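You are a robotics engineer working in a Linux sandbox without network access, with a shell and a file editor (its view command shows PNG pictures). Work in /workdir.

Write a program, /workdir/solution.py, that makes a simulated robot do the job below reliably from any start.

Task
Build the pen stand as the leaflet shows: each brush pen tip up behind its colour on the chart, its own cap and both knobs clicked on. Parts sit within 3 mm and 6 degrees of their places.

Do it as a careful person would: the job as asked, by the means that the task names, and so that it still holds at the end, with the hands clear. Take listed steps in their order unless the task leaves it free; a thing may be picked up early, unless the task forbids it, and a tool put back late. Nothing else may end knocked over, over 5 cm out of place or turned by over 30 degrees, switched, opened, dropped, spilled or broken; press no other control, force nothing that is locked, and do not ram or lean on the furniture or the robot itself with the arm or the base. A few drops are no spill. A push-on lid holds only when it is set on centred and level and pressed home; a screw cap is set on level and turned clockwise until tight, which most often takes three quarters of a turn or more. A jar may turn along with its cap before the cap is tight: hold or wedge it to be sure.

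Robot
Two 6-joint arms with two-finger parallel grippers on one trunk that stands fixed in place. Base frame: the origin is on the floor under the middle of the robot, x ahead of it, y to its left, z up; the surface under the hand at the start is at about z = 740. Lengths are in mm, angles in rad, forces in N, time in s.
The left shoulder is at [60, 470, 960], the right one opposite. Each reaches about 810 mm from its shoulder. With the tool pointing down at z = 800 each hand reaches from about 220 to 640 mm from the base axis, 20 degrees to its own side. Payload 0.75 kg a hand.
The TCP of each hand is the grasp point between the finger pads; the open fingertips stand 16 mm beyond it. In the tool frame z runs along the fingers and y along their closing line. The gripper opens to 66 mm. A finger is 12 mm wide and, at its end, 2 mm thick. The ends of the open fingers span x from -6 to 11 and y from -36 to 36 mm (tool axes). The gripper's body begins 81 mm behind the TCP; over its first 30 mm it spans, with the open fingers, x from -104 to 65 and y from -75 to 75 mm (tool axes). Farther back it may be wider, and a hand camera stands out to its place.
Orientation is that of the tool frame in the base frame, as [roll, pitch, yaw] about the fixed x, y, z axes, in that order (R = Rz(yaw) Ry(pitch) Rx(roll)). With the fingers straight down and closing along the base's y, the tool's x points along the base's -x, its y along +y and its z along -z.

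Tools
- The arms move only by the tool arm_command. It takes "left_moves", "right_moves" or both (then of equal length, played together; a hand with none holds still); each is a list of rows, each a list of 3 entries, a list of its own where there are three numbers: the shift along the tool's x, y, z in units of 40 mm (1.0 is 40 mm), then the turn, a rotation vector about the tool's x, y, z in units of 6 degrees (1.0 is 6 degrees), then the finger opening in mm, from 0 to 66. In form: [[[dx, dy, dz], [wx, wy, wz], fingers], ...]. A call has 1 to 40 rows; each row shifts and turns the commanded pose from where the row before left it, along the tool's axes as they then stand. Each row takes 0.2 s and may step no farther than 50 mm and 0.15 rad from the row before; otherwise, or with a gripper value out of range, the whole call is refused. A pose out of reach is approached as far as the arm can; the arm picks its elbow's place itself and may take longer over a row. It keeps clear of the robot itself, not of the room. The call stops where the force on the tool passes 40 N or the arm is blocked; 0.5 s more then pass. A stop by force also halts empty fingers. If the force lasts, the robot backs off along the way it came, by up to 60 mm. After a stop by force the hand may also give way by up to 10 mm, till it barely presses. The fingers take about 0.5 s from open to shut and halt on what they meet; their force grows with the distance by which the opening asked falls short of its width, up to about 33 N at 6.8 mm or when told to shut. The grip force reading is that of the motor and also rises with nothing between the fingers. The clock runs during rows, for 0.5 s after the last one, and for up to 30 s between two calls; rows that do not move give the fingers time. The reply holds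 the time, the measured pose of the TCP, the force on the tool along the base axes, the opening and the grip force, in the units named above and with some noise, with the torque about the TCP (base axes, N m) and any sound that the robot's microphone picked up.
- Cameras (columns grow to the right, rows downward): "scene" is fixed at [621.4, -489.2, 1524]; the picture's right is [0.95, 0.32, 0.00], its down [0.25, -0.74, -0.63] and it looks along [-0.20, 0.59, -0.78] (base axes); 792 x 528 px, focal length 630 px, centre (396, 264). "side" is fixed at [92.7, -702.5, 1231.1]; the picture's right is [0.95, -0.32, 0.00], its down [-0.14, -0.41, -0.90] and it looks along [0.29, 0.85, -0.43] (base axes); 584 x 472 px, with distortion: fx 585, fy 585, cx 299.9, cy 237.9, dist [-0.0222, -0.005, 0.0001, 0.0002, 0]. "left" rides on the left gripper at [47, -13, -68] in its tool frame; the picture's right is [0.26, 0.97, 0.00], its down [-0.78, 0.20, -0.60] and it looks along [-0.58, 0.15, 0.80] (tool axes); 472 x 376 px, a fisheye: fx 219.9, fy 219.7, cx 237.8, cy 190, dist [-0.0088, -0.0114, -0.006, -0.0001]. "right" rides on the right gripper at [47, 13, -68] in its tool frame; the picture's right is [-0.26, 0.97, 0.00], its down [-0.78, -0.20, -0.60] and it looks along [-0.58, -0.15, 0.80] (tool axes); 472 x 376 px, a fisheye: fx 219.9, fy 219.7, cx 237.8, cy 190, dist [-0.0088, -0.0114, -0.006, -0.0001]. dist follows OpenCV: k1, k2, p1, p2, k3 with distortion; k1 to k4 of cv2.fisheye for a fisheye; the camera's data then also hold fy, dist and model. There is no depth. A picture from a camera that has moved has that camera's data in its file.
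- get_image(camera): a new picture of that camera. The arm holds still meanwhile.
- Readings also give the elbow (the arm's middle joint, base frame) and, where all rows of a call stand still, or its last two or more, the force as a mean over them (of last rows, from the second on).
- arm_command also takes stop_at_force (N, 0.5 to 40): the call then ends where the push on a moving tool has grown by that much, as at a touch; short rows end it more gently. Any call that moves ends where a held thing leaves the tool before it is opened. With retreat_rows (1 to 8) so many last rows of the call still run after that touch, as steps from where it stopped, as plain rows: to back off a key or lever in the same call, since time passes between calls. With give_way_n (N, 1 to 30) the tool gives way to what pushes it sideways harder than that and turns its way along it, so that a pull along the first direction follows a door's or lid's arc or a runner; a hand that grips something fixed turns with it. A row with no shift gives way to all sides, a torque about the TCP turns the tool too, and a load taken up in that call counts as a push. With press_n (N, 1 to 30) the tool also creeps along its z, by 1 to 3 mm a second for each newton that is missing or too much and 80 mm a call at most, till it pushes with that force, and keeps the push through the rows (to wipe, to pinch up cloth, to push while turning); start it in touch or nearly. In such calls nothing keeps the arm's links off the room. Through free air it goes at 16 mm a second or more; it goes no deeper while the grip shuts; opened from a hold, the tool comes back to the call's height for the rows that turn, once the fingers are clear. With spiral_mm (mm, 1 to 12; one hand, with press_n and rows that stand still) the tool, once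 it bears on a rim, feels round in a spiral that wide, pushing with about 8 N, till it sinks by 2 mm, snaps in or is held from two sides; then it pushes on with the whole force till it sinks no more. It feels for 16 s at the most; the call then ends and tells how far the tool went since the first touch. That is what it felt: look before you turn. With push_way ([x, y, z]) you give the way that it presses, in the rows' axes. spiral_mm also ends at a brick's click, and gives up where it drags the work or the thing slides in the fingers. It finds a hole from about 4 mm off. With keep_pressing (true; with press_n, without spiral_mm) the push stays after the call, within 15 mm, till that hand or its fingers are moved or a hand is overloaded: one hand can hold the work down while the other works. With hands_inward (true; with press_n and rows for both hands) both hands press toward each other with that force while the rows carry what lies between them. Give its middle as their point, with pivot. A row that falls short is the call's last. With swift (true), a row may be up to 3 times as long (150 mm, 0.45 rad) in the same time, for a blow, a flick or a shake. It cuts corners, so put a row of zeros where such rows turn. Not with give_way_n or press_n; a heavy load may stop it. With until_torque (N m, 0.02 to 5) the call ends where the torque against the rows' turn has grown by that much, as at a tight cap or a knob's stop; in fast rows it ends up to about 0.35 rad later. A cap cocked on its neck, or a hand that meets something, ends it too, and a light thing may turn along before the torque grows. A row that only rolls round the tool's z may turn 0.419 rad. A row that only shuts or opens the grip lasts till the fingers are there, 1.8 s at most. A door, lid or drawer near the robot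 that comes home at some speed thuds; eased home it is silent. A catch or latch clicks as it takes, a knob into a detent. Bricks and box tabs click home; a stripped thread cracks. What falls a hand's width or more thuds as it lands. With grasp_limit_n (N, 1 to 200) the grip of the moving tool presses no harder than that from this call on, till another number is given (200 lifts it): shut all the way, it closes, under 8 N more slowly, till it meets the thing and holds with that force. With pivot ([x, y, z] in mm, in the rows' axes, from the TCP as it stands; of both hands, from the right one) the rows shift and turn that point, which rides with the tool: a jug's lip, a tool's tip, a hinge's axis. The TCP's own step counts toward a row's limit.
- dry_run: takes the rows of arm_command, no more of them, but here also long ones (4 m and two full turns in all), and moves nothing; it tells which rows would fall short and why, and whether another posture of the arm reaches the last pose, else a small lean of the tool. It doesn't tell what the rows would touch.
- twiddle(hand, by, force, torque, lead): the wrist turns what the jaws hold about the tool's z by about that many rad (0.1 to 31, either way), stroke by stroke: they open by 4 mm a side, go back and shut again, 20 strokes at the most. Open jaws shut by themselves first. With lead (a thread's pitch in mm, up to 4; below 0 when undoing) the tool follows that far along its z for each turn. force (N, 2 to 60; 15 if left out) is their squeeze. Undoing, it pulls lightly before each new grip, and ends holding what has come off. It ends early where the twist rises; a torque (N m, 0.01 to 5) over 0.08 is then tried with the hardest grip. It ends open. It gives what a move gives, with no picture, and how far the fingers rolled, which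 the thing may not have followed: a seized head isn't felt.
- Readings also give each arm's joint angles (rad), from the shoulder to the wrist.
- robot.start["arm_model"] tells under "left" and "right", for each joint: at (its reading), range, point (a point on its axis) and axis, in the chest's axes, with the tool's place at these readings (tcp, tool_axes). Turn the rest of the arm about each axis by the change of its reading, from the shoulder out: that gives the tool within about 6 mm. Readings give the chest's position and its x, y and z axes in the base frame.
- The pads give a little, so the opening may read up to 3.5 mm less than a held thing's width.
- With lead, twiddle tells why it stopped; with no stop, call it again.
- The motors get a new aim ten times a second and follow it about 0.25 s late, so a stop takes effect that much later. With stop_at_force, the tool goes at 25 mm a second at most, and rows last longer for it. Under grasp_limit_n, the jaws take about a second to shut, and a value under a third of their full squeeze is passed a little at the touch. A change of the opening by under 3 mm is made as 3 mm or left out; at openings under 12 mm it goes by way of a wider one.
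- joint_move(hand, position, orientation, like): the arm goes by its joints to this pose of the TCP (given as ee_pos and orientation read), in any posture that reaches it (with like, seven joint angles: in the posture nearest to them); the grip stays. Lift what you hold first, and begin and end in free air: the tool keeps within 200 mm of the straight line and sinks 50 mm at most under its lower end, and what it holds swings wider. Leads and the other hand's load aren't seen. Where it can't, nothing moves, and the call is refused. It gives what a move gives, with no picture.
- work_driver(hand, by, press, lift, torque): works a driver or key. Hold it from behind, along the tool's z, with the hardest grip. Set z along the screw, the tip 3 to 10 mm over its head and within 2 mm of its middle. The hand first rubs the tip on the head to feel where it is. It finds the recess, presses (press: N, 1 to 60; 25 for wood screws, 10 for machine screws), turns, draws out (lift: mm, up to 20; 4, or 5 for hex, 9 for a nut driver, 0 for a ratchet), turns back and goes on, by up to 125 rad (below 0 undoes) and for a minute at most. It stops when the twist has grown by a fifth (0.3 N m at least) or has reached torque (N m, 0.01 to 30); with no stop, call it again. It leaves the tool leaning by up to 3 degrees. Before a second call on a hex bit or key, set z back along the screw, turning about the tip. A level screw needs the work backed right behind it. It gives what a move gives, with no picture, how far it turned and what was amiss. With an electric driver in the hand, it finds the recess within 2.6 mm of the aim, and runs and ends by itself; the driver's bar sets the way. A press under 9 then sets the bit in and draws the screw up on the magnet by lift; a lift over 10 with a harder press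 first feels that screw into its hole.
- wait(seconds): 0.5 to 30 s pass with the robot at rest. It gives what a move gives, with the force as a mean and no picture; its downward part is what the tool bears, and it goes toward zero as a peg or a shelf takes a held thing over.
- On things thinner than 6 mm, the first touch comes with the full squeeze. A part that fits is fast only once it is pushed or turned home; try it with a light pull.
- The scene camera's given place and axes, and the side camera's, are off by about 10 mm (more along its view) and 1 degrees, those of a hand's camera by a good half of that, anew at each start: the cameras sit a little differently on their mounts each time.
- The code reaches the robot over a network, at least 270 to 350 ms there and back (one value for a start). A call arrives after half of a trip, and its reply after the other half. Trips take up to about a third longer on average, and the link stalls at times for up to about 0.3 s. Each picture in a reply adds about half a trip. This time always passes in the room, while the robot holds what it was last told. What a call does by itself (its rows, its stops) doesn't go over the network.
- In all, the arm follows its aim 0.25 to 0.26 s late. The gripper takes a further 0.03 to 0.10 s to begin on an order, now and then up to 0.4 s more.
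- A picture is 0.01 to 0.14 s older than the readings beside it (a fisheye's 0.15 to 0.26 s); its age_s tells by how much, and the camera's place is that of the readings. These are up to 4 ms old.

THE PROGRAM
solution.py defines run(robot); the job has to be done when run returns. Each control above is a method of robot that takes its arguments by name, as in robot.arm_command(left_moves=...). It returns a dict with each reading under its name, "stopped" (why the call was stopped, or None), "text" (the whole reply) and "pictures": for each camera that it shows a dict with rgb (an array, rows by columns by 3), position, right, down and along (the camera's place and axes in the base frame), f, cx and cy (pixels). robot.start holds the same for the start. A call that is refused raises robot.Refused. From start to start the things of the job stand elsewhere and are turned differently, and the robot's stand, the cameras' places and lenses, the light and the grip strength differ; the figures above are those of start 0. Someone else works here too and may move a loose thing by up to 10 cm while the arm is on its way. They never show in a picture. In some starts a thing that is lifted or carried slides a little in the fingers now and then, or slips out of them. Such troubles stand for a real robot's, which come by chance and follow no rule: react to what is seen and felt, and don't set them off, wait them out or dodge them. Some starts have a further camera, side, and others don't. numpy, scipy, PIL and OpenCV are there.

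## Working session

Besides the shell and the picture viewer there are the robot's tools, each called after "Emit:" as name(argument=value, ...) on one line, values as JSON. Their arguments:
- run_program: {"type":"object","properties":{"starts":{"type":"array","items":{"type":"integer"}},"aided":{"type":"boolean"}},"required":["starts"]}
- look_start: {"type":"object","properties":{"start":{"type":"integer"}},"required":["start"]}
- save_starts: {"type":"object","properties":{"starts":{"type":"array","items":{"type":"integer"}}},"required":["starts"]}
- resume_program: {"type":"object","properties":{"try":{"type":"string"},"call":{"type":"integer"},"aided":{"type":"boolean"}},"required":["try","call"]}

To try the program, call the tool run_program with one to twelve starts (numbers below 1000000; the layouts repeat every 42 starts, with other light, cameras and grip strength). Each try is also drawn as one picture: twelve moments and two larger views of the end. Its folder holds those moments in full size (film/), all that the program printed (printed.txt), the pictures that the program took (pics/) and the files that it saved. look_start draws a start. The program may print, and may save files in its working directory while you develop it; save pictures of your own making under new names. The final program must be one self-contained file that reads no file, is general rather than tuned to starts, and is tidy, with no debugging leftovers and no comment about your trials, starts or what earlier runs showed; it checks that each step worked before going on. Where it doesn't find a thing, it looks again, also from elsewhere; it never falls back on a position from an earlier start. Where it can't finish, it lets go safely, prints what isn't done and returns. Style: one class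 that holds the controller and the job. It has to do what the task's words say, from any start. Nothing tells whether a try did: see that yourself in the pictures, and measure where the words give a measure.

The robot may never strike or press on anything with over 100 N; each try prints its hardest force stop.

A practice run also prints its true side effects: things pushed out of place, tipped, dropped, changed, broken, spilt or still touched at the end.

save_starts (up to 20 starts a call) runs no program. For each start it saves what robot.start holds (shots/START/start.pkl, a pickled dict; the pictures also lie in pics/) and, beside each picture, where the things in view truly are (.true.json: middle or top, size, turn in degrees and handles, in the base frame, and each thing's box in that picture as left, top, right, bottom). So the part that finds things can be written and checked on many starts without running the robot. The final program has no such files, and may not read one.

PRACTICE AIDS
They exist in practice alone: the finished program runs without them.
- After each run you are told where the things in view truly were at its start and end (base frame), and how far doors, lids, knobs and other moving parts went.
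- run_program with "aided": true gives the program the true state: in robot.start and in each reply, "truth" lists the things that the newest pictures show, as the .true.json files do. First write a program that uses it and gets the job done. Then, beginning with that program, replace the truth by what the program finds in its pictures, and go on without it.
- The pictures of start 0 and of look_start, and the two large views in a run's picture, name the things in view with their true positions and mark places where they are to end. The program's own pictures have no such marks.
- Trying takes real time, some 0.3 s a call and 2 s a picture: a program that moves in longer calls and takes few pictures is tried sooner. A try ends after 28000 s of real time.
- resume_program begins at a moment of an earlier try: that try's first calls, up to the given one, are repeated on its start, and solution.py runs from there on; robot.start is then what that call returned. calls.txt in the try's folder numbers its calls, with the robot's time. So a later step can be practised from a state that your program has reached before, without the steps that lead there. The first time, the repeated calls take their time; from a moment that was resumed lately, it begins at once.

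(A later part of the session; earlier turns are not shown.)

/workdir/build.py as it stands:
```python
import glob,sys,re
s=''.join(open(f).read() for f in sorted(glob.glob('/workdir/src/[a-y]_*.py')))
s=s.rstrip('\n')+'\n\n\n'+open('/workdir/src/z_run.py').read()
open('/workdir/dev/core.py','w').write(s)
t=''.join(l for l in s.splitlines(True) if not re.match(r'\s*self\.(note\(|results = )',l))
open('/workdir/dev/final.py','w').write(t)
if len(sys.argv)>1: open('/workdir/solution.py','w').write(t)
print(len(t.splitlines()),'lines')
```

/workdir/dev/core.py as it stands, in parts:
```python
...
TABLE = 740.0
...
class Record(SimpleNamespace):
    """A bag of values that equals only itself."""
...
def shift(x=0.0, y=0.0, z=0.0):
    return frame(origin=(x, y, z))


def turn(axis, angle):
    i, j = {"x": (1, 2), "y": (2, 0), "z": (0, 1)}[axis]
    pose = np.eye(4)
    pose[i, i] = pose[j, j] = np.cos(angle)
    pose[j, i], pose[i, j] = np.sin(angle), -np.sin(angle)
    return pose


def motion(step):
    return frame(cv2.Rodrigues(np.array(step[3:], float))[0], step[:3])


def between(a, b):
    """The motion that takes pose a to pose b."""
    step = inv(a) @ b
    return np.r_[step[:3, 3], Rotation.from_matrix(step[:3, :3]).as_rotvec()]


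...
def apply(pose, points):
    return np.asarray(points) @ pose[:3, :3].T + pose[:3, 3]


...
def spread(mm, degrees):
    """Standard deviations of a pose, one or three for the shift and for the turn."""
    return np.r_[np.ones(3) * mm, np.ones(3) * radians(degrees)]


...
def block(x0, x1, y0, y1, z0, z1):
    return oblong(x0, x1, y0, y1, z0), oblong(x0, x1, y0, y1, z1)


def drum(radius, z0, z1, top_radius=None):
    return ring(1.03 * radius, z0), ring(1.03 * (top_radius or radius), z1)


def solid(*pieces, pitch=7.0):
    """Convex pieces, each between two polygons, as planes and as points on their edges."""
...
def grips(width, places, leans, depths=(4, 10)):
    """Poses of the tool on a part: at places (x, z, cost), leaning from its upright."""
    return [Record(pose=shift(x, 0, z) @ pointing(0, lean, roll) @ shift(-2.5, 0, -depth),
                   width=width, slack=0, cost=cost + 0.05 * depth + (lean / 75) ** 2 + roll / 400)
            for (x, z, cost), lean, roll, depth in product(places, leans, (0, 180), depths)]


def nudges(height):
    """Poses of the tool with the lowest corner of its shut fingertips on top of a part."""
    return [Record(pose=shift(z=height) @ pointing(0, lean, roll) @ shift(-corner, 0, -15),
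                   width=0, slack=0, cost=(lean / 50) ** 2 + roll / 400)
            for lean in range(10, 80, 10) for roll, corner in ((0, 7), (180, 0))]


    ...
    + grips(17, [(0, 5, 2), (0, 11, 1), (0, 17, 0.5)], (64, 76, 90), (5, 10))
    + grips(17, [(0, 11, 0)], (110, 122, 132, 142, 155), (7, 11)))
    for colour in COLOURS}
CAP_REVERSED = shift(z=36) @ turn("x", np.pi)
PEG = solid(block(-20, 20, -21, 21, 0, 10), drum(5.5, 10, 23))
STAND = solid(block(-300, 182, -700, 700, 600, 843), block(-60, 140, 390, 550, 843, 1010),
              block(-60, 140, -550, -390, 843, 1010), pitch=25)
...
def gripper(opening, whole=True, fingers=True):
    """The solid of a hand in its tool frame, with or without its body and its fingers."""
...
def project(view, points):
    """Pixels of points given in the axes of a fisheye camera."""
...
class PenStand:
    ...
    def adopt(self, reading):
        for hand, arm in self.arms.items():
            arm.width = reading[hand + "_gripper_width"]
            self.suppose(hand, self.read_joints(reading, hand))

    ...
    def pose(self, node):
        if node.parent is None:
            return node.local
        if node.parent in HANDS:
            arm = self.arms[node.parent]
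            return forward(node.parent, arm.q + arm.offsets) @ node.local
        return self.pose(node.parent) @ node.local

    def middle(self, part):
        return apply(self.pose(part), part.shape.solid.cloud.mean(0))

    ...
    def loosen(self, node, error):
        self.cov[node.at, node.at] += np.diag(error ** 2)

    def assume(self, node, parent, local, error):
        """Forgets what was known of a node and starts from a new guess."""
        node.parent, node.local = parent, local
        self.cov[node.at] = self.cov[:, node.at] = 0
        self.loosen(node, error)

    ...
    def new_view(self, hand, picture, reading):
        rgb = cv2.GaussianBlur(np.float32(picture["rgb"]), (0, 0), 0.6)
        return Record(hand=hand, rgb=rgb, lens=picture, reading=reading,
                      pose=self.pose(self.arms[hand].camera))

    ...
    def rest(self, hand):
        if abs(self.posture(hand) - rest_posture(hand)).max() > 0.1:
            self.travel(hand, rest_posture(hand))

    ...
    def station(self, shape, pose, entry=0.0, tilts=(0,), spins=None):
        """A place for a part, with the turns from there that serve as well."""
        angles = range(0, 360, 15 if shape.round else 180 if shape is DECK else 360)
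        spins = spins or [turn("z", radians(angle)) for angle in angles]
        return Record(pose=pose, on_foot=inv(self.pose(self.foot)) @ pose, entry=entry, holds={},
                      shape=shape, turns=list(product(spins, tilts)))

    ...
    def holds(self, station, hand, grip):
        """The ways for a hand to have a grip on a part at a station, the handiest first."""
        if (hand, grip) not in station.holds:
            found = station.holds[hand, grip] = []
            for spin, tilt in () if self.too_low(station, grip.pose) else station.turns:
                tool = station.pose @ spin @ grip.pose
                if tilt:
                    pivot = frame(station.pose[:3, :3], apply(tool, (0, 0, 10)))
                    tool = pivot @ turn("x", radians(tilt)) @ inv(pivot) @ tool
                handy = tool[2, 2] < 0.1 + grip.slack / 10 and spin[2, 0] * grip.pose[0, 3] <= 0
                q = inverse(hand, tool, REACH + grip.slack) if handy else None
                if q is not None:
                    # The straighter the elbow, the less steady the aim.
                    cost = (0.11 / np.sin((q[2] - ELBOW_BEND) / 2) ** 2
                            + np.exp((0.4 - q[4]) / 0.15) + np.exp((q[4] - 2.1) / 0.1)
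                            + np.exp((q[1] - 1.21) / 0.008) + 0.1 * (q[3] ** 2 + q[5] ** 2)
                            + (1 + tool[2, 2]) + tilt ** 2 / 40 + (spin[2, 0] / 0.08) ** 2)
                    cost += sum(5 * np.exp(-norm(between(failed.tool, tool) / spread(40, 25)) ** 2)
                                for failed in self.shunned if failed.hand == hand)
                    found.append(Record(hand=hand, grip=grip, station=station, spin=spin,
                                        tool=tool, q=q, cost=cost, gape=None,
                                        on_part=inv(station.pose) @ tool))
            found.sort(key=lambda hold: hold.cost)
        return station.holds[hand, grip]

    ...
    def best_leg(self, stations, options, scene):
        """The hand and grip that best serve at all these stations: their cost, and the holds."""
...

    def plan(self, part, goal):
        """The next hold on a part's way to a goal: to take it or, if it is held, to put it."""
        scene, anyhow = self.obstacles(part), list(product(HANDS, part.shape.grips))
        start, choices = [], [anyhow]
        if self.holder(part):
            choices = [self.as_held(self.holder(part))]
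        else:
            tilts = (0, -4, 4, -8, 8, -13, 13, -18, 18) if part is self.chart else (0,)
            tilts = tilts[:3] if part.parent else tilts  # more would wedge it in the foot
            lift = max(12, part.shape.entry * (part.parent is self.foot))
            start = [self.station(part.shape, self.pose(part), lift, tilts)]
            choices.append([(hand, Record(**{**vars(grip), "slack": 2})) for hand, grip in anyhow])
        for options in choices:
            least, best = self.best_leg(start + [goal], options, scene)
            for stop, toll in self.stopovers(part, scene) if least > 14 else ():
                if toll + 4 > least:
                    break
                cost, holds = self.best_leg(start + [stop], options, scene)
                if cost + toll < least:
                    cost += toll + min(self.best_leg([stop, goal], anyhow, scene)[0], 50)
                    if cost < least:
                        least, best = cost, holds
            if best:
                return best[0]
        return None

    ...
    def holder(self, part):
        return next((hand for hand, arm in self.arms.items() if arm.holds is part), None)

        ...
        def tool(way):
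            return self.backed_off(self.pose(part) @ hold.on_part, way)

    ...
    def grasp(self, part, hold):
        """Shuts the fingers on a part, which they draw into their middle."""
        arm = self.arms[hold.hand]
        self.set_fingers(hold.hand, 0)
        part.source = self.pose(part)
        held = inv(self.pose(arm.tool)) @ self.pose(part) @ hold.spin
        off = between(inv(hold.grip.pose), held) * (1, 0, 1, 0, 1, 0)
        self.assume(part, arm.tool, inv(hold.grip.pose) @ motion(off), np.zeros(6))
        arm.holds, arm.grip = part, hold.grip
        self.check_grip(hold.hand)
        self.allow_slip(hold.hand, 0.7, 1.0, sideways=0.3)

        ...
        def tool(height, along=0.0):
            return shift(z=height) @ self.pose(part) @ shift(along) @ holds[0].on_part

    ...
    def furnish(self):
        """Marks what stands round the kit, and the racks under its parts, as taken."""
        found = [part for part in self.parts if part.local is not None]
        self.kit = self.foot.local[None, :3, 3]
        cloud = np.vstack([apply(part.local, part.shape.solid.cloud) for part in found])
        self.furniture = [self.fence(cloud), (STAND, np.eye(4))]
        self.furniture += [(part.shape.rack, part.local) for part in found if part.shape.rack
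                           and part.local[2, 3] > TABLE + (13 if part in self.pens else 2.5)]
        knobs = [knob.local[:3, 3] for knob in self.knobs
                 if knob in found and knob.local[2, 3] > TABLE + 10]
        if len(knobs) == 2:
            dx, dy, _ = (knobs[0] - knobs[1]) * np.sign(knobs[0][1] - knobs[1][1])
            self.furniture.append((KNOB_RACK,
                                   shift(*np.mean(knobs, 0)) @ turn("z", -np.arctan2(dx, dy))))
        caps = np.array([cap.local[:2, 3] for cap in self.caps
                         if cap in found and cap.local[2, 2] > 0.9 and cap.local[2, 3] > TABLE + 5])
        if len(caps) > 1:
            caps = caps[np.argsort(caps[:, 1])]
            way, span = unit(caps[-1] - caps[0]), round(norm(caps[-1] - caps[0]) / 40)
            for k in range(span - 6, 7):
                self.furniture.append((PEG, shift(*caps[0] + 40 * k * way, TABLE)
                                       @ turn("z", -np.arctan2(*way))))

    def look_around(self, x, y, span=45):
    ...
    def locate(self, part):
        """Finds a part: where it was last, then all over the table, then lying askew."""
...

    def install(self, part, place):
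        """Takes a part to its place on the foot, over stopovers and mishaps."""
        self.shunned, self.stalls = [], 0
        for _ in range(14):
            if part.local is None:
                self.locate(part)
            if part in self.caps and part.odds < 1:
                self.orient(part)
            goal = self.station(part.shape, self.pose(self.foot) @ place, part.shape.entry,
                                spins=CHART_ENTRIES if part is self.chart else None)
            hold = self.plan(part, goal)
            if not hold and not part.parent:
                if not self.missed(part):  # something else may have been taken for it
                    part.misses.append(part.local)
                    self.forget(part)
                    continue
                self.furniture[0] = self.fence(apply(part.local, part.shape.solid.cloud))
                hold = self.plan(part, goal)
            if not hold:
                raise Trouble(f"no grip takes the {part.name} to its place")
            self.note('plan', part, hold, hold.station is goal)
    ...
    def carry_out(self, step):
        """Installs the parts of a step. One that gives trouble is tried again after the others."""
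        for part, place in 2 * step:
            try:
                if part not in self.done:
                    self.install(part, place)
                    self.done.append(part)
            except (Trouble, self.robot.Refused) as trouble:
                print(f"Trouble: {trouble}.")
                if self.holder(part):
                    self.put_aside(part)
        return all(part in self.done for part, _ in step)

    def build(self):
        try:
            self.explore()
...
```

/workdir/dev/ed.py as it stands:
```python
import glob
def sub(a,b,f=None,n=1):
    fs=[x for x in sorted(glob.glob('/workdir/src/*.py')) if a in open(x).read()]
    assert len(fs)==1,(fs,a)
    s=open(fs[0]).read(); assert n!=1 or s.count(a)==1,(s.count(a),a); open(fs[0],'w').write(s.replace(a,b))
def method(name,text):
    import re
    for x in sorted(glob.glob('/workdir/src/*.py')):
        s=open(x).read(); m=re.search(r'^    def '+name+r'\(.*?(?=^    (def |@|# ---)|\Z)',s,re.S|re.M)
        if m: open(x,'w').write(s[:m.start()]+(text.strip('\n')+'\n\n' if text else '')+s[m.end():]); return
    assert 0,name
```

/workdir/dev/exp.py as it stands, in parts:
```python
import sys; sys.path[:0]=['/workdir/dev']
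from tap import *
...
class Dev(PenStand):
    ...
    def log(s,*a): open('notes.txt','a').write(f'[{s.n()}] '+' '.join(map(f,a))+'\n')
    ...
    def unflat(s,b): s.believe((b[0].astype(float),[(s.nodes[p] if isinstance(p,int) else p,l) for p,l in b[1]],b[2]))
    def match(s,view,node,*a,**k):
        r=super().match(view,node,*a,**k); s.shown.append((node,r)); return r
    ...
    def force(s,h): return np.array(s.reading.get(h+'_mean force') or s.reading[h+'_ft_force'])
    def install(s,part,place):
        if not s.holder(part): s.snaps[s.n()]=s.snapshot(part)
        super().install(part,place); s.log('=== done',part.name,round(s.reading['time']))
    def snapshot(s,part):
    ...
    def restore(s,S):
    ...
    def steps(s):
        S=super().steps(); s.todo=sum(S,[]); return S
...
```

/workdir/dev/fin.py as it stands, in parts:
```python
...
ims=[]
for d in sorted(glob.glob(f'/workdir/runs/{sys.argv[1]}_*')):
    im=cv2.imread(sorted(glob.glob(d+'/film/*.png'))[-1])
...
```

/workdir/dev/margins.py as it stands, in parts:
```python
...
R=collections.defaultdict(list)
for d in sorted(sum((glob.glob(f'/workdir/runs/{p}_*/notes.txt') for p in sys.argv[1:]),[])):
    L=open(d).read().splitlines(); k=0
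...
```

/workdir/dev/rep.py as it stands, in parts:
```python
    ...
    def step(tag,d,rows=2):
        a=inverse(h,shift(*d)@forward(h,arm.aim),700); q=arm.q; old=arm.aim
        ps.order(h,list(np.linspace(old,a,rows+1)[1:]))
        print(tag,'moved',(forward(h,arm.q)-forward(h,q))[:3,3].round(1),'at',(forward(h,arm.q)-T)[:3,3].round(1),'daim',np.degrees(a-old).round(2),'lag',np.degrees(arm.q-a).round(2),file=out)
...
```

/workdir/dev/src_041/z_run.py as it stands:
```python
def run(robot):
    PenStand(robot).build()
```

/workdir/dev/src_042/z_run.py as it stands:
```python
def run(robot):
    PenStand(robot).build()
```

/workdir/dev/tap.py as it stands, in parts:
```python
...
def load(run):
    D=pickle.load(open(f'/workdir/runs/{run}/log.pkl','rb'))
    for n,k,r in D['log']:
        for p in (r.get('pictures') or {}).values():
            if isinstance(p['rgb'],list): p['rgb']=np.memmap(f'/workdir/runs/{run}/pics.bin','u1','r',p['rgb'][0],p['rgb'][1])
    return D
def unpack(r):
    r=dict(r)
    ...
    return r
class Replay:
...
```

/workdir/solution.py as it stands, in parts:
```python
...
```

```bash
cd /workdir; cat > dev/roll.py <<'E'
import sys,glob,re; sys.path[:0]=['/workdir/dev']
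from exp import *
for d in sorted(glob.glob(f'/workdir/runs/{sys.argv[1]}_*')):
    run=d.split('/')[-1]; D=load(run); N=open(d+'/notes.txt').read().splitlines(); print('==',run); last={}; ev=[]
    for l in N:
        m=re.match(r'\[(\d+)\] (plan .*? lean \S+|off 0.*|taken|TROU.*)',l)
        if m: ev.append((int(m.group(1)),re.sub(r' cap| grip|\.\d\d?','',m.group(2))+(l[l.index(' gape'):] if 'plan' in l else '')))
    for i,(n,k,r) in enumerate(D['log'],1):
        for t in r.get('truth') or []:
            if t['name'].endswith('pen cap'):
                c=np.array(t['centre']); nm=t['name'][0]
                if nm in last and (c!=last[nm]).any() and norm(c-last[nm])<60 and c[2]<772: 
                    h='left' if 'left_moves' in k else 'right'; ev.append((i-.5,f"<{nm}{(c-last[nm]).astype(int).tolist()} {'shut' if 'grasp_limit_n' in k else ''}F{np.round(r.get(h+'_ft_force',[0])).astype(int).tolist()}>".replace(' ','')))
                last[nm]=c
    print(' '.join(f"{int(i+.5)}:{s}" for i,s in sorted(ev)))
E
python3 dev/roll.py 044
```

```text
== 044_start0
57:plan yellow take  left 76 [-6 -0 29] lean 20 gape 16 cost 1.24 63:off 0 [0 1 0 -0 0 0] 64:<o[-3,-2,0]shutF[-2,3,1]> 64:<r[-10,-6,0]shutF[-2,3,1]> 66:taken 75:plan red take  left 15 [0 0 30] lean 14 gape 16 cost 0.96 81:off 0 [0 0 0 -0 -0 0] 84:taken 87:<r[0,-2,-13]F[-2,6,2]> 89:<r[-2,0,-6]F[2,-1,2]> 90:<r[1,-1,-2]F[-3,7,5]> 91:<r[0,-2,0]F[-4,8,5]> 92:<r[1,0,0]shutF[0,2,5]> 93:<r[0,-1,0]shutF[0,1,-1]>
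== 044_start15
57:plan pink take  right 76 [-9 0 15] lean 32 gape 16 cost 0.96 62:off 0 [0 0 -0 -0 0 -0] 65:taken 75:plan orange take  right 15 [0 0 30] lean 14 gape 16 cost 1.05 80:off 0 [-0 -0 0 -0 -0 -0] 81:<o[0,1,0]shutF[2,0,5]> 83:taken 86:<o[0,0,-14]F[0,1,0]> 87:<o[0,0,-1]F[0]> 88:<o[1,1,-6]F[-3,-6,1]> 89:<o[-1,-1,-4]F[1,3,6]> 90:<o[1,1,0]F[2,0,8]>
== 044_start17
57:plan green take  right 64 [-7 0 36] lean 26 gape 16 cost 1.13 62:off 0 [-0 0 0 -0 0 -0] 63:<o[-2,4,0]shutF[-1,0,2]> 65:taken 74:plan orange take  right 48 [-2 0 29] lean 48 gape 16 cost 1.84 79:off 0 [-0 -0 0 0 -0 -0] 80:<o[0,1,0]shutF[1,0,5]> 82:taken 85:<o[0,-1,-17]F[-1,-6,2]> 87:<o[0,0,-8]F[0,-5,2]> 88:<o[0,1,0]F[-1,2,8]>
== 044_start19
57:plan yellow take  left 64 [-10 -0 26] lean 29 gape 16 cost 1.19 67:off 0 [0 0 0 -0 -0 -0] 70:taken 80:plan orange take  left 48 [-5 0 38] lean 48 gape 16 cost 3.69 85:off 0 [1 0 -0 -0 0 0] 86:<o[1,0,0]shutF[-4,7,2]> 86:<r[1,0,0]shutF[-4,7,2]> 87:<r[-1,0,0]F[4,-8,-4]> 88:taken 91:<o[0,0,-15]F[-4,2,2]> 92:<o[0,-1,-1]F[0]> 93:<o[-1,0,-6]F[-1,1,1]> 94:<o[-1,-1,-3]F[-2,2,2]> 95:<o[0,0,-2]F[-6,3,4]> 96:<o[1,-1,0]F[-6,3,7]> 97:<o[1,0,0]shutF[-3,2,5]>
== 044_start35
56:plan yellow take  right 64 [-6 -0 30] lean 29 gape 16 cost 1.43 61:off 0 [-0 -0 0 0 -0 -0] 62:<r[10,-2,0]shutF[-2,-3,3]> 63:<r[0,-1,0]F[1,1,-3]> 64:taken 73:plan blue take  right 90 [-10 -0 27] lean 0 gape 16 cost 1.30 75:TROUBLE the blue is not where it should be 75:plan red take  right 48 [-5 0 32] lean 47 gape 16 cost 1.82 80:off 0 [0 -0 -0 -0 0 0] 81:<r[1,1,0]shutF[0,-2,4]> 83:taken 87:<r[-1,-3,-14]F[1,2,2]> 88:<r[0,0,-1]F[0]> 89:<r[0,0,-6]F[1,2,2]> 90:<r[0,2,-1]F[-2,-6,6]>
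== 044_start39
57:plan yellow take  left 64 [-6 -0 30] lean 29 gape 16 cost 1.49 63:off 0 [0 -1 0 -0 -0 0] 64:<o[22,-3,0]shutF[-1,4,4]> 64:<r[0,-3,-4]shutF[-1,4,4]> 66:taken 75:plan orange take  right 27 [-0 0 30] lean 26 gape 16 cost 1.24 81:off 0 [0 0 -0 -0 0 0] 82:<o[0,1,0]shutF[-2,-1,1]> 84:taken 87:<o[2,-1,-13]F[1,1,2]> 89:<o[1,-2,-7]F[-1,-1,1]> 90:<o[-1,0,-3]F[-5,-8,7]> 91:<o[1,2,0]F[-2,-2,5]>
```

```bash
cd /workdir; cat > /tmp/t.py <<'E'
import sys,glob,re; sys.path[:0]=['/workdir/dev']
from exp import *
rows=[]
for run in ['044_start39','044_start35','044_start0','044_start17','044_start15','044_start19']:
    D=load(run); ims=[(i,unpack(r)['pictures'][k['camera']]['rgb']) for i,(n,k,r) in enumerate(D['log'],1) if n=='get_image' and i>56][:3]
    rows.append(np.vstack([cv2.resize(im[50:230,130:340],None,fx=1.22,fy=1.22,interpolation=cv2.INTER_CUBIC) for i,im in ims[1:]]))
cv2.imwrite('v/a.png',np.hstack(rows)[...,::-1])
E
python3 /tmp/t.py
```

```text
(no output)
```

View /workdir/v/a.png

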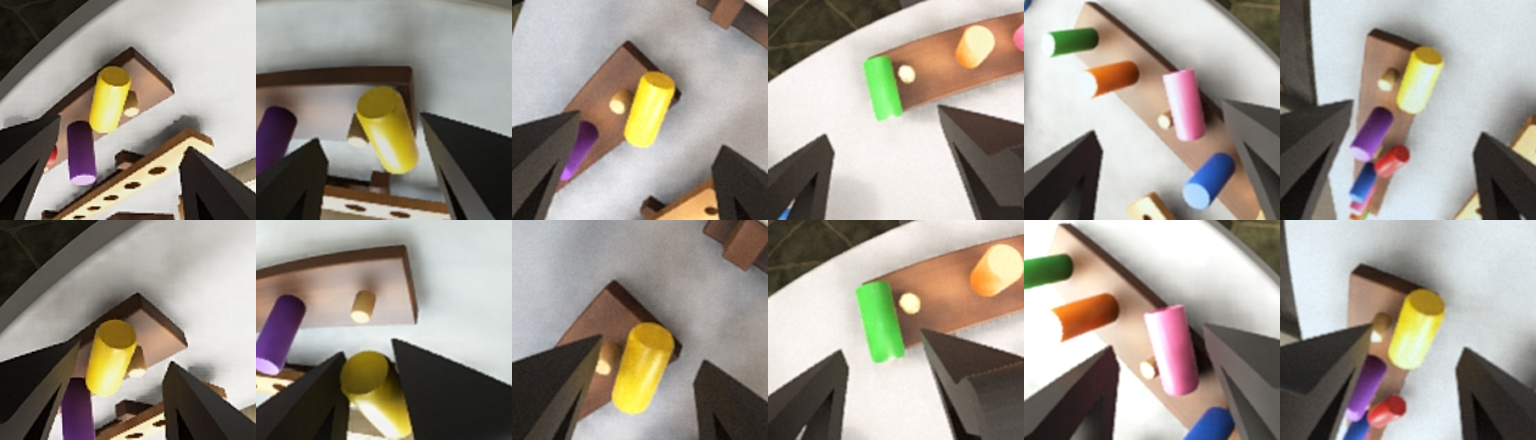

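```bash
cd /workdir; cat > /tmp/t.py <<'E'
import sys,glob,re; sys.path[:0]=['/workdir/dev']
from exp import *
rows=[]
for run,c in [('044_start39',64),('044_start35',62),('044_start0',64)]:
    D=load(run); ims=[(i,unpack(r)['pictures'][k['camera']]['rgb']) for i,(n,k,r) in enumerate(D['log'],1) if n=='get_image' and i>c-7][:3]
    ims=[x for x in ims if x[0]<c][-1:]+[x for x in ims if x[0]>c][:1]
    rows.append(np.vstack([cv2.resize(im[30:300,70:400],None,fx=1.55,fy=1.55,interpolation=cv2.INTER_CUBIC) for i,im in ims]))
    for i in range(c-2,c+2):
        n,k,r=D['log'][i-1]; h='left' if 'left_moves' in k else 'right'
        if n=='arm_command': print(run,i,r[h+'_ee_pos'],r[h+'_gripper_width'],r[h+'_ft_force'],[l[:60] for l in r['text'].splitlines() if 'heard' in l])
    print([l[:170] for l in open(f'runs/{run}/notes.txt') if 'track' in l or 'off 0' in l][:2])
cv2.imwrite('v/a.png',np.hstack(rows)[...,::-1])
E
python3 /tmp/t.py
```

```text
044_start39 63 [332.0, 2.9, 764.1] 33.0 [-2.3, 3.1, 2.9] []
044_start39 64 [334.7, 0.7, 766.4] 15.5 [-1.3, 3.8, 3.8] []
044_start39 65 [335.1, 1.0, 801.4] 15.5 [1.1, -2.6, -3.1] []
['[63] off 0 [0.4 -1.0 0.6 -0.3 -0.1 0.5]\n', '[66]  track l [] [1.6 -0.0 3.3 -0.0 -0.4 -0.0] doubt 1.74 w 15.50 \n']
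044_start35 61 [336.2, -104.3, 767.5] 32.9 [-1.8, -3.7, 1.6] []
044_start35 62 [336.9, -103.3, 767.8] 15.2 [-2.2, -2.6, 3.1] ['heard: thud, thud']
044_start35 63 [338.9, -104.9, 806.7] 15.2 [1.2, 1.1, -3.2] ['heard: thud']
['[61] off 0 [-0.2 -0.4 0.0 0.2 -0.1 -0.3]\n', '[64]  track r [0.7, 0.79, 0.86] [-0.4 -0.8 -2.1 -1.5 -1.9 -0.0] doubt 1.14 w 15.20 \n']
044_start0 63 [297.7, 91.8, 765.8] 33.1 [-2.2, 2.9, 0.7] []
044_start0 64 [299.5, 89.9, 766.6] 15.0 [-2.0, 2.9, 1.0] []
044_start0 65 [298.7, 91.3, 803.6] 15.0 [0.1, 0.2, -3.5] []
['[63] off 0 [0.9 1.4 0.0 -0.3 0.3 0.2]\n', '[66]  track l [0.84, 0.84] [1.4 -0.3 -2.8 0.1 -0.5 0.0] doubt 1.13 w 15.00 \n']Traceback (most recent call last):
  File "/tmp/t.py", line 12, in <module>
    cv2.imwrite('v/a.png',np.hstack(rows)[...,::-1])
                          ~~~~~~~~~^^^^^^
    return _nx.concatenate(arrs, 1, dtype=dtype, casting=casting)
           ~~~~~~~~~~~~~~~^^^^^^^^^^^^^^^^^^^^^^^^^^^^^^^^^^^^^^^
ValueError: all the input array dimensions except for the concatenation axis must match exactly, but along dimension 0, the array at index 0 has size 836 and the array at index 1 has size 418
```

View /workdir/v/a.png

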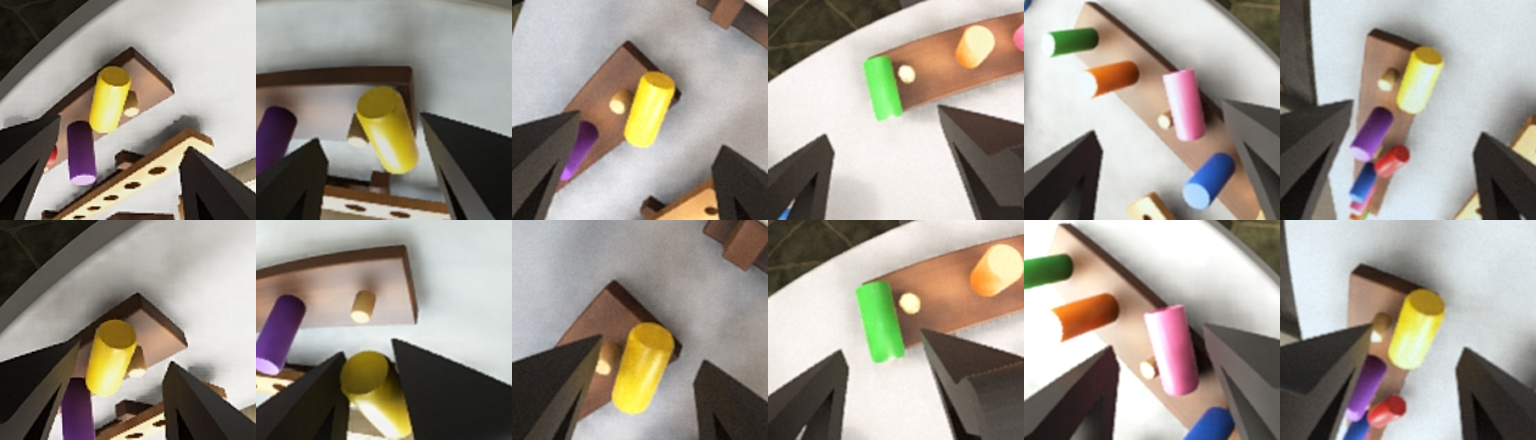

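```bash
cd /workdir; cat > /tmp/t.py <<'E'
import sys,glob,re; sys.path[:0]=['/workdir/dev']
from exp import *
rows=[]
for run,c in [('044_start39',64),('044_start35',62),('044_start0',64)]:
    D=load(run); ps=Dev(Replay(D)); ps.seen=[]; ps.shown=[]; ps.log=lambda *a:0
    seen=[s for s in D['seen'] if s[0]<c][-1]; n,hand,b,_=seen; ps.unflat(b); cap=ps.caps[2]
    ps.furnish()
    rd=[r for nn,k,r in D['log'][:n] if 'left_ee_pos' in r][-1]; ps.reading=rd; ps.adopt(rd)
    view=ps.new_view(hand,unpack(D['log'][n-1][2])['pictures'][hand],rd); ps.loosen(cap,spread(.5,.5)); ps.match(view,cap)
    cam=ps.pose(ps.arms[hand].camera); im=cv2.resize(view.lens['rgb'],None,fx=4,fy=4,interpolation=cv2.INTER_CUBIC)
    def dots(P,col):
        for u,v in project(view,apply(inv(cam),P)): cv2.circle(im,(int(4*u+1.5),int(4*v+1.5)),1,col,-1)
    for body,T in ps.furniture:
        if body is PEG: dots(apply(T,body.cloud),(0,255,0))
    ps.adopt(D['log'][c-2][2]); tool=ps.pose(ps.arms[hand].tool)
    for w,col in((33,(255,0,0)),(17,(0,0,255))):
        P=gripper(w,False).cloud; dots(apply(tool,P[P[:,2]>-8]),col)
    dots(apply(ps.pose(cap),cap.shape.solid.cloud),(0,0,0))
    u,v=(4*project(view,apply(inv(cam),ps.middle(cap)))).astype(int); rows.append(im[v-260:v+260,u-255:u+255])
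    print(run,[apply(inv(ps.pose(cap)),T[:3,3]).round(1) for body,T in ps.furniture if body is PEG and norm(T[:3,3]-ps.middle(cap))<35],apply(inv(ps.pose(cap)),apply(tool,[(0,0,0),(-1.5,0,15),(8.5,0,15)])).round(1).tolist())
cv2.imwrite('v/a.png',np.hstack(rows)[...,::-1])
E
python3 /tmp/t.py
```

```text
044_start39 [array([ 18.8, -13.1,  14.3])] [[-5.2, 2.4, 30.5], [7.1, -1.0, 22.5], [11.4, -2.2, 31.5]]
044_start35 [array([18.7, 13.6, 17.4])] [[-6.2, -1.2, 30.1], [6.1, 2.1, 22.0], [10.4, 3.4, 31.0]]
044_start0 [array([18.2, 15.1, 14.6])] [[-5.5, -3.0, 30.0], [8.2, 0.7, 24.9], [10.5, 1.2, 34.6]]
```

View /workdir/v/a.png

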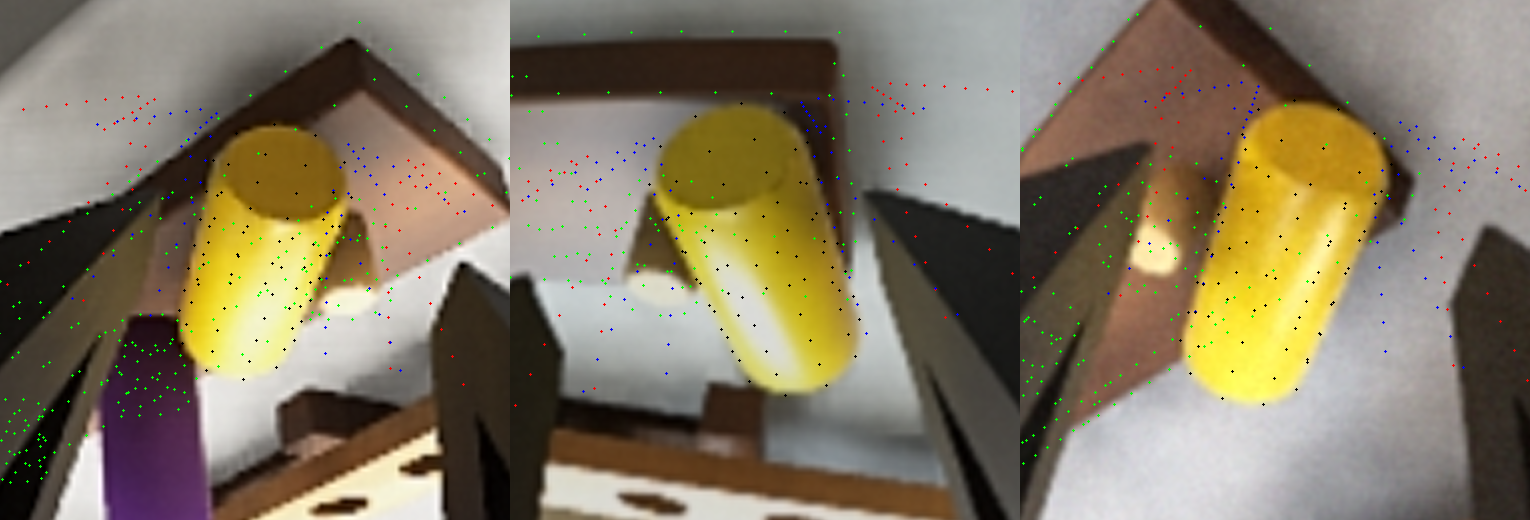

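```bash
cd /workdir; cat > /tmp/e.py <<'E'
import sys; sys.path[:0]=['/workdir/dev']
from ed import *
sub('''def nudges(height):''','''def end_grips(length):
    """Poses of the tool that pinch a short round part by its two ends."""
    return [Record(**{**vars(grip), "pose": shift(z=length / 2) @ turn("x", np.pi / 2) @ grip.pose})
            for grip in grips(length, [(0, 0, 0.5)], (0,), (9, 11.5))]


def nudges(height):''')
sub('''    + grips(17, [(0, 11, 0)], (110, 122, 132, 142, 155), (7, 11)))
''','''    + grips(17, [(0, 11, 0)], (110, 122, 132, 142, 155), (7, 11)) + end_grips(36))
''')
sub('''PEG = solid(block(-20, 20, -21, 21, 0, 10), drum(5.5, 10, 23))
''','''# A bare peg gets a wide berth: pinched along with a cap, it would shoot the rack aside.
PEG, BARE_PEG = (solid(block(-20, 20, -21, 21, 0, 10), drum(r, 10, 23)) for r in (5.5, 10.5))
''')
sub('''                self.furniture.append((PEG, shift(*caps[0] + 40 * k * way, TABLE)
                                       @ turn("z", -np.arctan2(*way))))
''','''                peg = caps[0] + 40 * k * way
                self.furniture.append((PEG if norm(caps - peg, axis=1).min() < 12 else BARE_PEG,
                                       shift(*peg, TABLE) @ turn("z", -np.arctan2(*way))))
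''')
sub('''                handy = tool[2, 2] < 0.1 + grip.slack / 10 and spin[2, 0] * grip.pose[0, 3] <= 0
''','''                handy = (tool[2, 2] < 0.1 + grip.slack / 10 and abs(tool[2, 1]) < 0.8
                         and spin[2, 0] * grip.pose[0, 3] <= 0)
''')
sub('''        held = inv(self.pose(arm.tool)) @ self.pose(part) @ hold.spin
        off = between(inv(hold.grip.pose), held) * (1, 0, 1, 0, 1, 0)
        self.assume(part, arm.tool, inv(hold.grip.pose) @ motion(off), np.zeros(6))
''','''        wanted = self.pose(part) @ hold.spin @ hold.grip.pose
        off = between(wanted, self.pose(arm.tool)) * (1, 0, 1, 0, 1, 0)
        self.assume(part, arm.tool, inv(hold.grip.pose @ motion(off)), np.zeros(6))
''')
sub('''    def plan(self, part, goal):
        """The next hold on a part's way to a goal: to take it or, if it is held, to put it."""
''','''    def plan(self, part, goal, direct=True):
        """The next hold on a part's way to a goal: to take it or, if it is held, to put it."""
''')
sub('''            least, best = self.best_leg(start + [goal], options, scene)
''','''            least, best = self.best_leg(start + [goal], options if direct else (), scene)
''')
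sub('''    def install(self, part, place):
        """Takes a part to its place on the foot, over stopovers and mishaps."""
        self.shunned, self.stalls = [], 0
        for _ in range(14):
            if part.local is None:
                self.locate(part)
''','''    def perched(self, part):
        """Whether a part is a cap that lies loose on its rack, ready to roll off."""
        return (part in self.caps and part.parent is None and part.local is not None
                and abs(part.local[2, 2]) < 0.8 and self.middle(part)[2] > TABLE + 13)

    def install(self, part, place, to_the_end=True):
        """Takes a part to its place on the foot, over stopovers and mishaps, or off its perch."""
        self.shunned, self.stalls = [], 0
        for _ in range(14):
            if part.local is None:
                self.locate(part)
            if not (to_the_end or self.perched(part) or self.holder(part)):
                return
''')
sub('''            hold = self.plan(part, goal)
            if not hold and not part.parent:
''','''            hold = self.plan(part, goal, to_the_end)
            if not hold and not part.parent and to_the_end:
''')
sub('''        """Installs the parts of a step. One that gives trouble is tried again after the others."""
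        for part, place in 2 * step:
            try:
                if part not in self.done:
                    self.install(part, place)
                    self.done.append(part)
''','''        """Installs the parts of a step. One that gives trouble is tried again after the others.

        Perched caps are first moved to the table, those nearest to its edge before the rest.
        """
        perched = sorted((job for job in step if self.perched(job[0])),
                         key=lambda job: self.middle(job[0])[0])
        for k, (part, place) in enumerate(perched + 2 * step):
            try:
                if k < len(perched):
                    self.install(part, place, to_the_end=False)
                elif part not in self.done:
                    self.install(part, place)
                    self.done.append(part)
''')
E
python3 /tmp/e.py; python3 build.py; python3 - <<'E'
s=open('/workdir/dev/exp.py').read()
s=s.replace("def install(s,part,place):","def install(s,part,place,to_the_end=True):").replace("super().install(part,place); s.log('=== done',part.name,","super().install(part,place,to_the_end); s.log('=== done' if to_the_end else '== parked',part.name,")
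open('/workdir/dev/exp.py','w').write(s)
E
cat > /tmp/t.py <<'E'
import sys,glob,re; sys.path[:0]=['/workdir/dev']
from exp import *
from multiprocessing import Pool
def one(d):
    run=d.split('/')[-1]; D=load(run); ps=Dev(Replay(D)); ps.seen=[]; ps.shown=[]; ps.log=lambda *a:0
    if run.startswith('044'): ps.unflat([s for s in D['seen'] if s[0]<=57][-1][2])
    else:
        S=pickle.load(open(d+'/snaps.pkl','rb')); ps.restore(S[min(S)])
    ps.furnish(); steps=ps.steps()
    for st in steps[:5]:
        for p,T in st: p.parent,p.local=ps.foot,T
    out=[]
    for c,T in steps[5]:
        if ps.perched(c):
            t=time.time(); h=ps.plan(c,ps.station(c.shape,ps.pose(ps.foot)@T,25),False)
            out.append(f"{c.name[:3]} "+(f"{h.hand[0]} w{h.grip.width} z{h.grip.pose[2,3]:.0f} sl{h.grip.slack} lean{np.degrees(np.arccos(-h.tool[2,2])):.0f} g{h.gape} c{h.cost:.1f}" if h else 'NONE')+f" {time.time()-t:.0f}s")
    return run+' '+' | '.join(out)
ds=sorted(glob.glob('/workdir/runs/044_*'))+['/workdir/runs/'+r for r in '042_start45 042_start46 042_start47 034_start8 042_start51 038_start18 038_start25 038_start29 040_start31 042_start33 040_start34 040_start36 040_start37 040_start38 041_start40 041_start41'.split()]
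with Pool(2) as P:
    for s in P.imap(one,ds): print(s,flush=True)
E
python3 /tmp/t.py
```

```text
2271 lines
044_start0 ora r w17 z10 sl0 lean33 g16 c1.3 22s | yel l w36 z18 sl0 lean15 g16 c0.9 25s
044_start15 red l w17 z30 sl0 lean33 g16 c3.0 20s | pin r w36 z18 sl0 lean30 g16 c2.1 20s
044_start17 red r w17 z38 sl0 lean37 g10 c1.5 20s
044_start19 red r w36 z18 sl0 lean30 g10 c1.8 17s | yel l w36 z18 sl0 lean0 g10 c1.6 19s
044_start35 ora r w36 z18 sl0 lean15 g16 c0.6 20s | yel r w36 z18 sl0 lean0 g16 c0.8 20s | blu r w36 z18 sl0 lean45 g6 c3.3 17s
044_start39 red r w36 z18 sl0 lean15 g16 c1.2 18s | yel l w36 z18 sl0 lean30 g10 c1.9 21s
042_start45 gre r w36 z18 sl0 lean15 g16 c0.8 20s
042_start46 ora r w36 z18 sl0 lean30 g10 c4.1 20s
042_start47 pin r w36 z18 sl0 lean15 g10 c1.9 22s
034_start8 gre r w36 z18 sl0 lean15 g16 c0.8 20s
042_start51 ora r w36 z18 sl0 lean0 g16 c1.8 22s
038_start18 pur r w36 z18 sl0 lean30 g16 c2.5 22s
038_start25 pin r w17 z38 sl0 lean34 g16 c1.6 21s
038_start29 pin l w17 z30 sl0 lean33 g16 c3.2 22s
040_start31 blu r w36 z18 sl0 lean15 g16 c1.6 21s | pin r w36 z18 sl0 lean15 g10 c1.5 21s
042_start33 gre r w17 z32 sl0 lean37 g16 c1.3 29s
040_start34 yel r w36 z18 sl0 lean0 g16 c0.7 24s
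040_start36 pin r w17 z28 sl0 lean0 g16 c1.0 20s
040_start37 ora r w17 z38 sl0 lean37 g16 c1.2 24s
040_start38 gre r w36 z18 sl0 lean30 g6 c1.8 18s
041_start40 yel l w36 z18 sl0 lean0 g16 c2.4 19s
041_start41 pur r w36 z18 sl0 lean0 g16 c0.7 22s
```

```bash
cd /workdir && ls && ls dev src && wc -l src/* && cat dev/full.py
```

```text
__pycache__
build.py
dev
pics
runs
shots
solution.py
src
start0
util.py
v
dev:
__pycache__
at.py
bias.py
calls.py
cc.py
core.py
dbg.py
ed.py
ends.py
exp.py
exptest.py
fdbg.py
fin.py
final.py
findruns
findtest.py
fit1.py
fit2.py
fit3.py
fit4.py
foot.pkl
ft.py
full.py
handover.txt
ins.py
jj.py
kin.py
looks.py
margins.py
moved.py
n.sh
off.py
plantest.py
plot.py
post.py
pp.py
probe.py
pz.py
qq.py
rep.py
roll.py
seatre.py
see.py
src_022
src_023
src_027
src_032
src_038
src_041
src_042
stiff.py
stress.py
sum.sh
tap.py
tr.py
zoom.py

src:
a_geometry.py
b_shapes.py
c_pictures.py
d_filter.py
e_motion.py
f_find.py
g_plan.py
h_work.py
i_job.py
z_run.py
   203 src/a_geometry.py
   357 src/b_shapes.py
   236 src/c_pictures.py
   247 src/d_filter.py
   226 src/e_motion.py
   152 src/f_find.py
   152 src/g_plan.py
   359 src/h_work.py
   355 src/i_job.py
     2 src/z_run.py
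  2289 total
import sys; sys.path[:0]=['/workdir/dev']
from exp import *
def run(robot): main(robot,upto=99)
```

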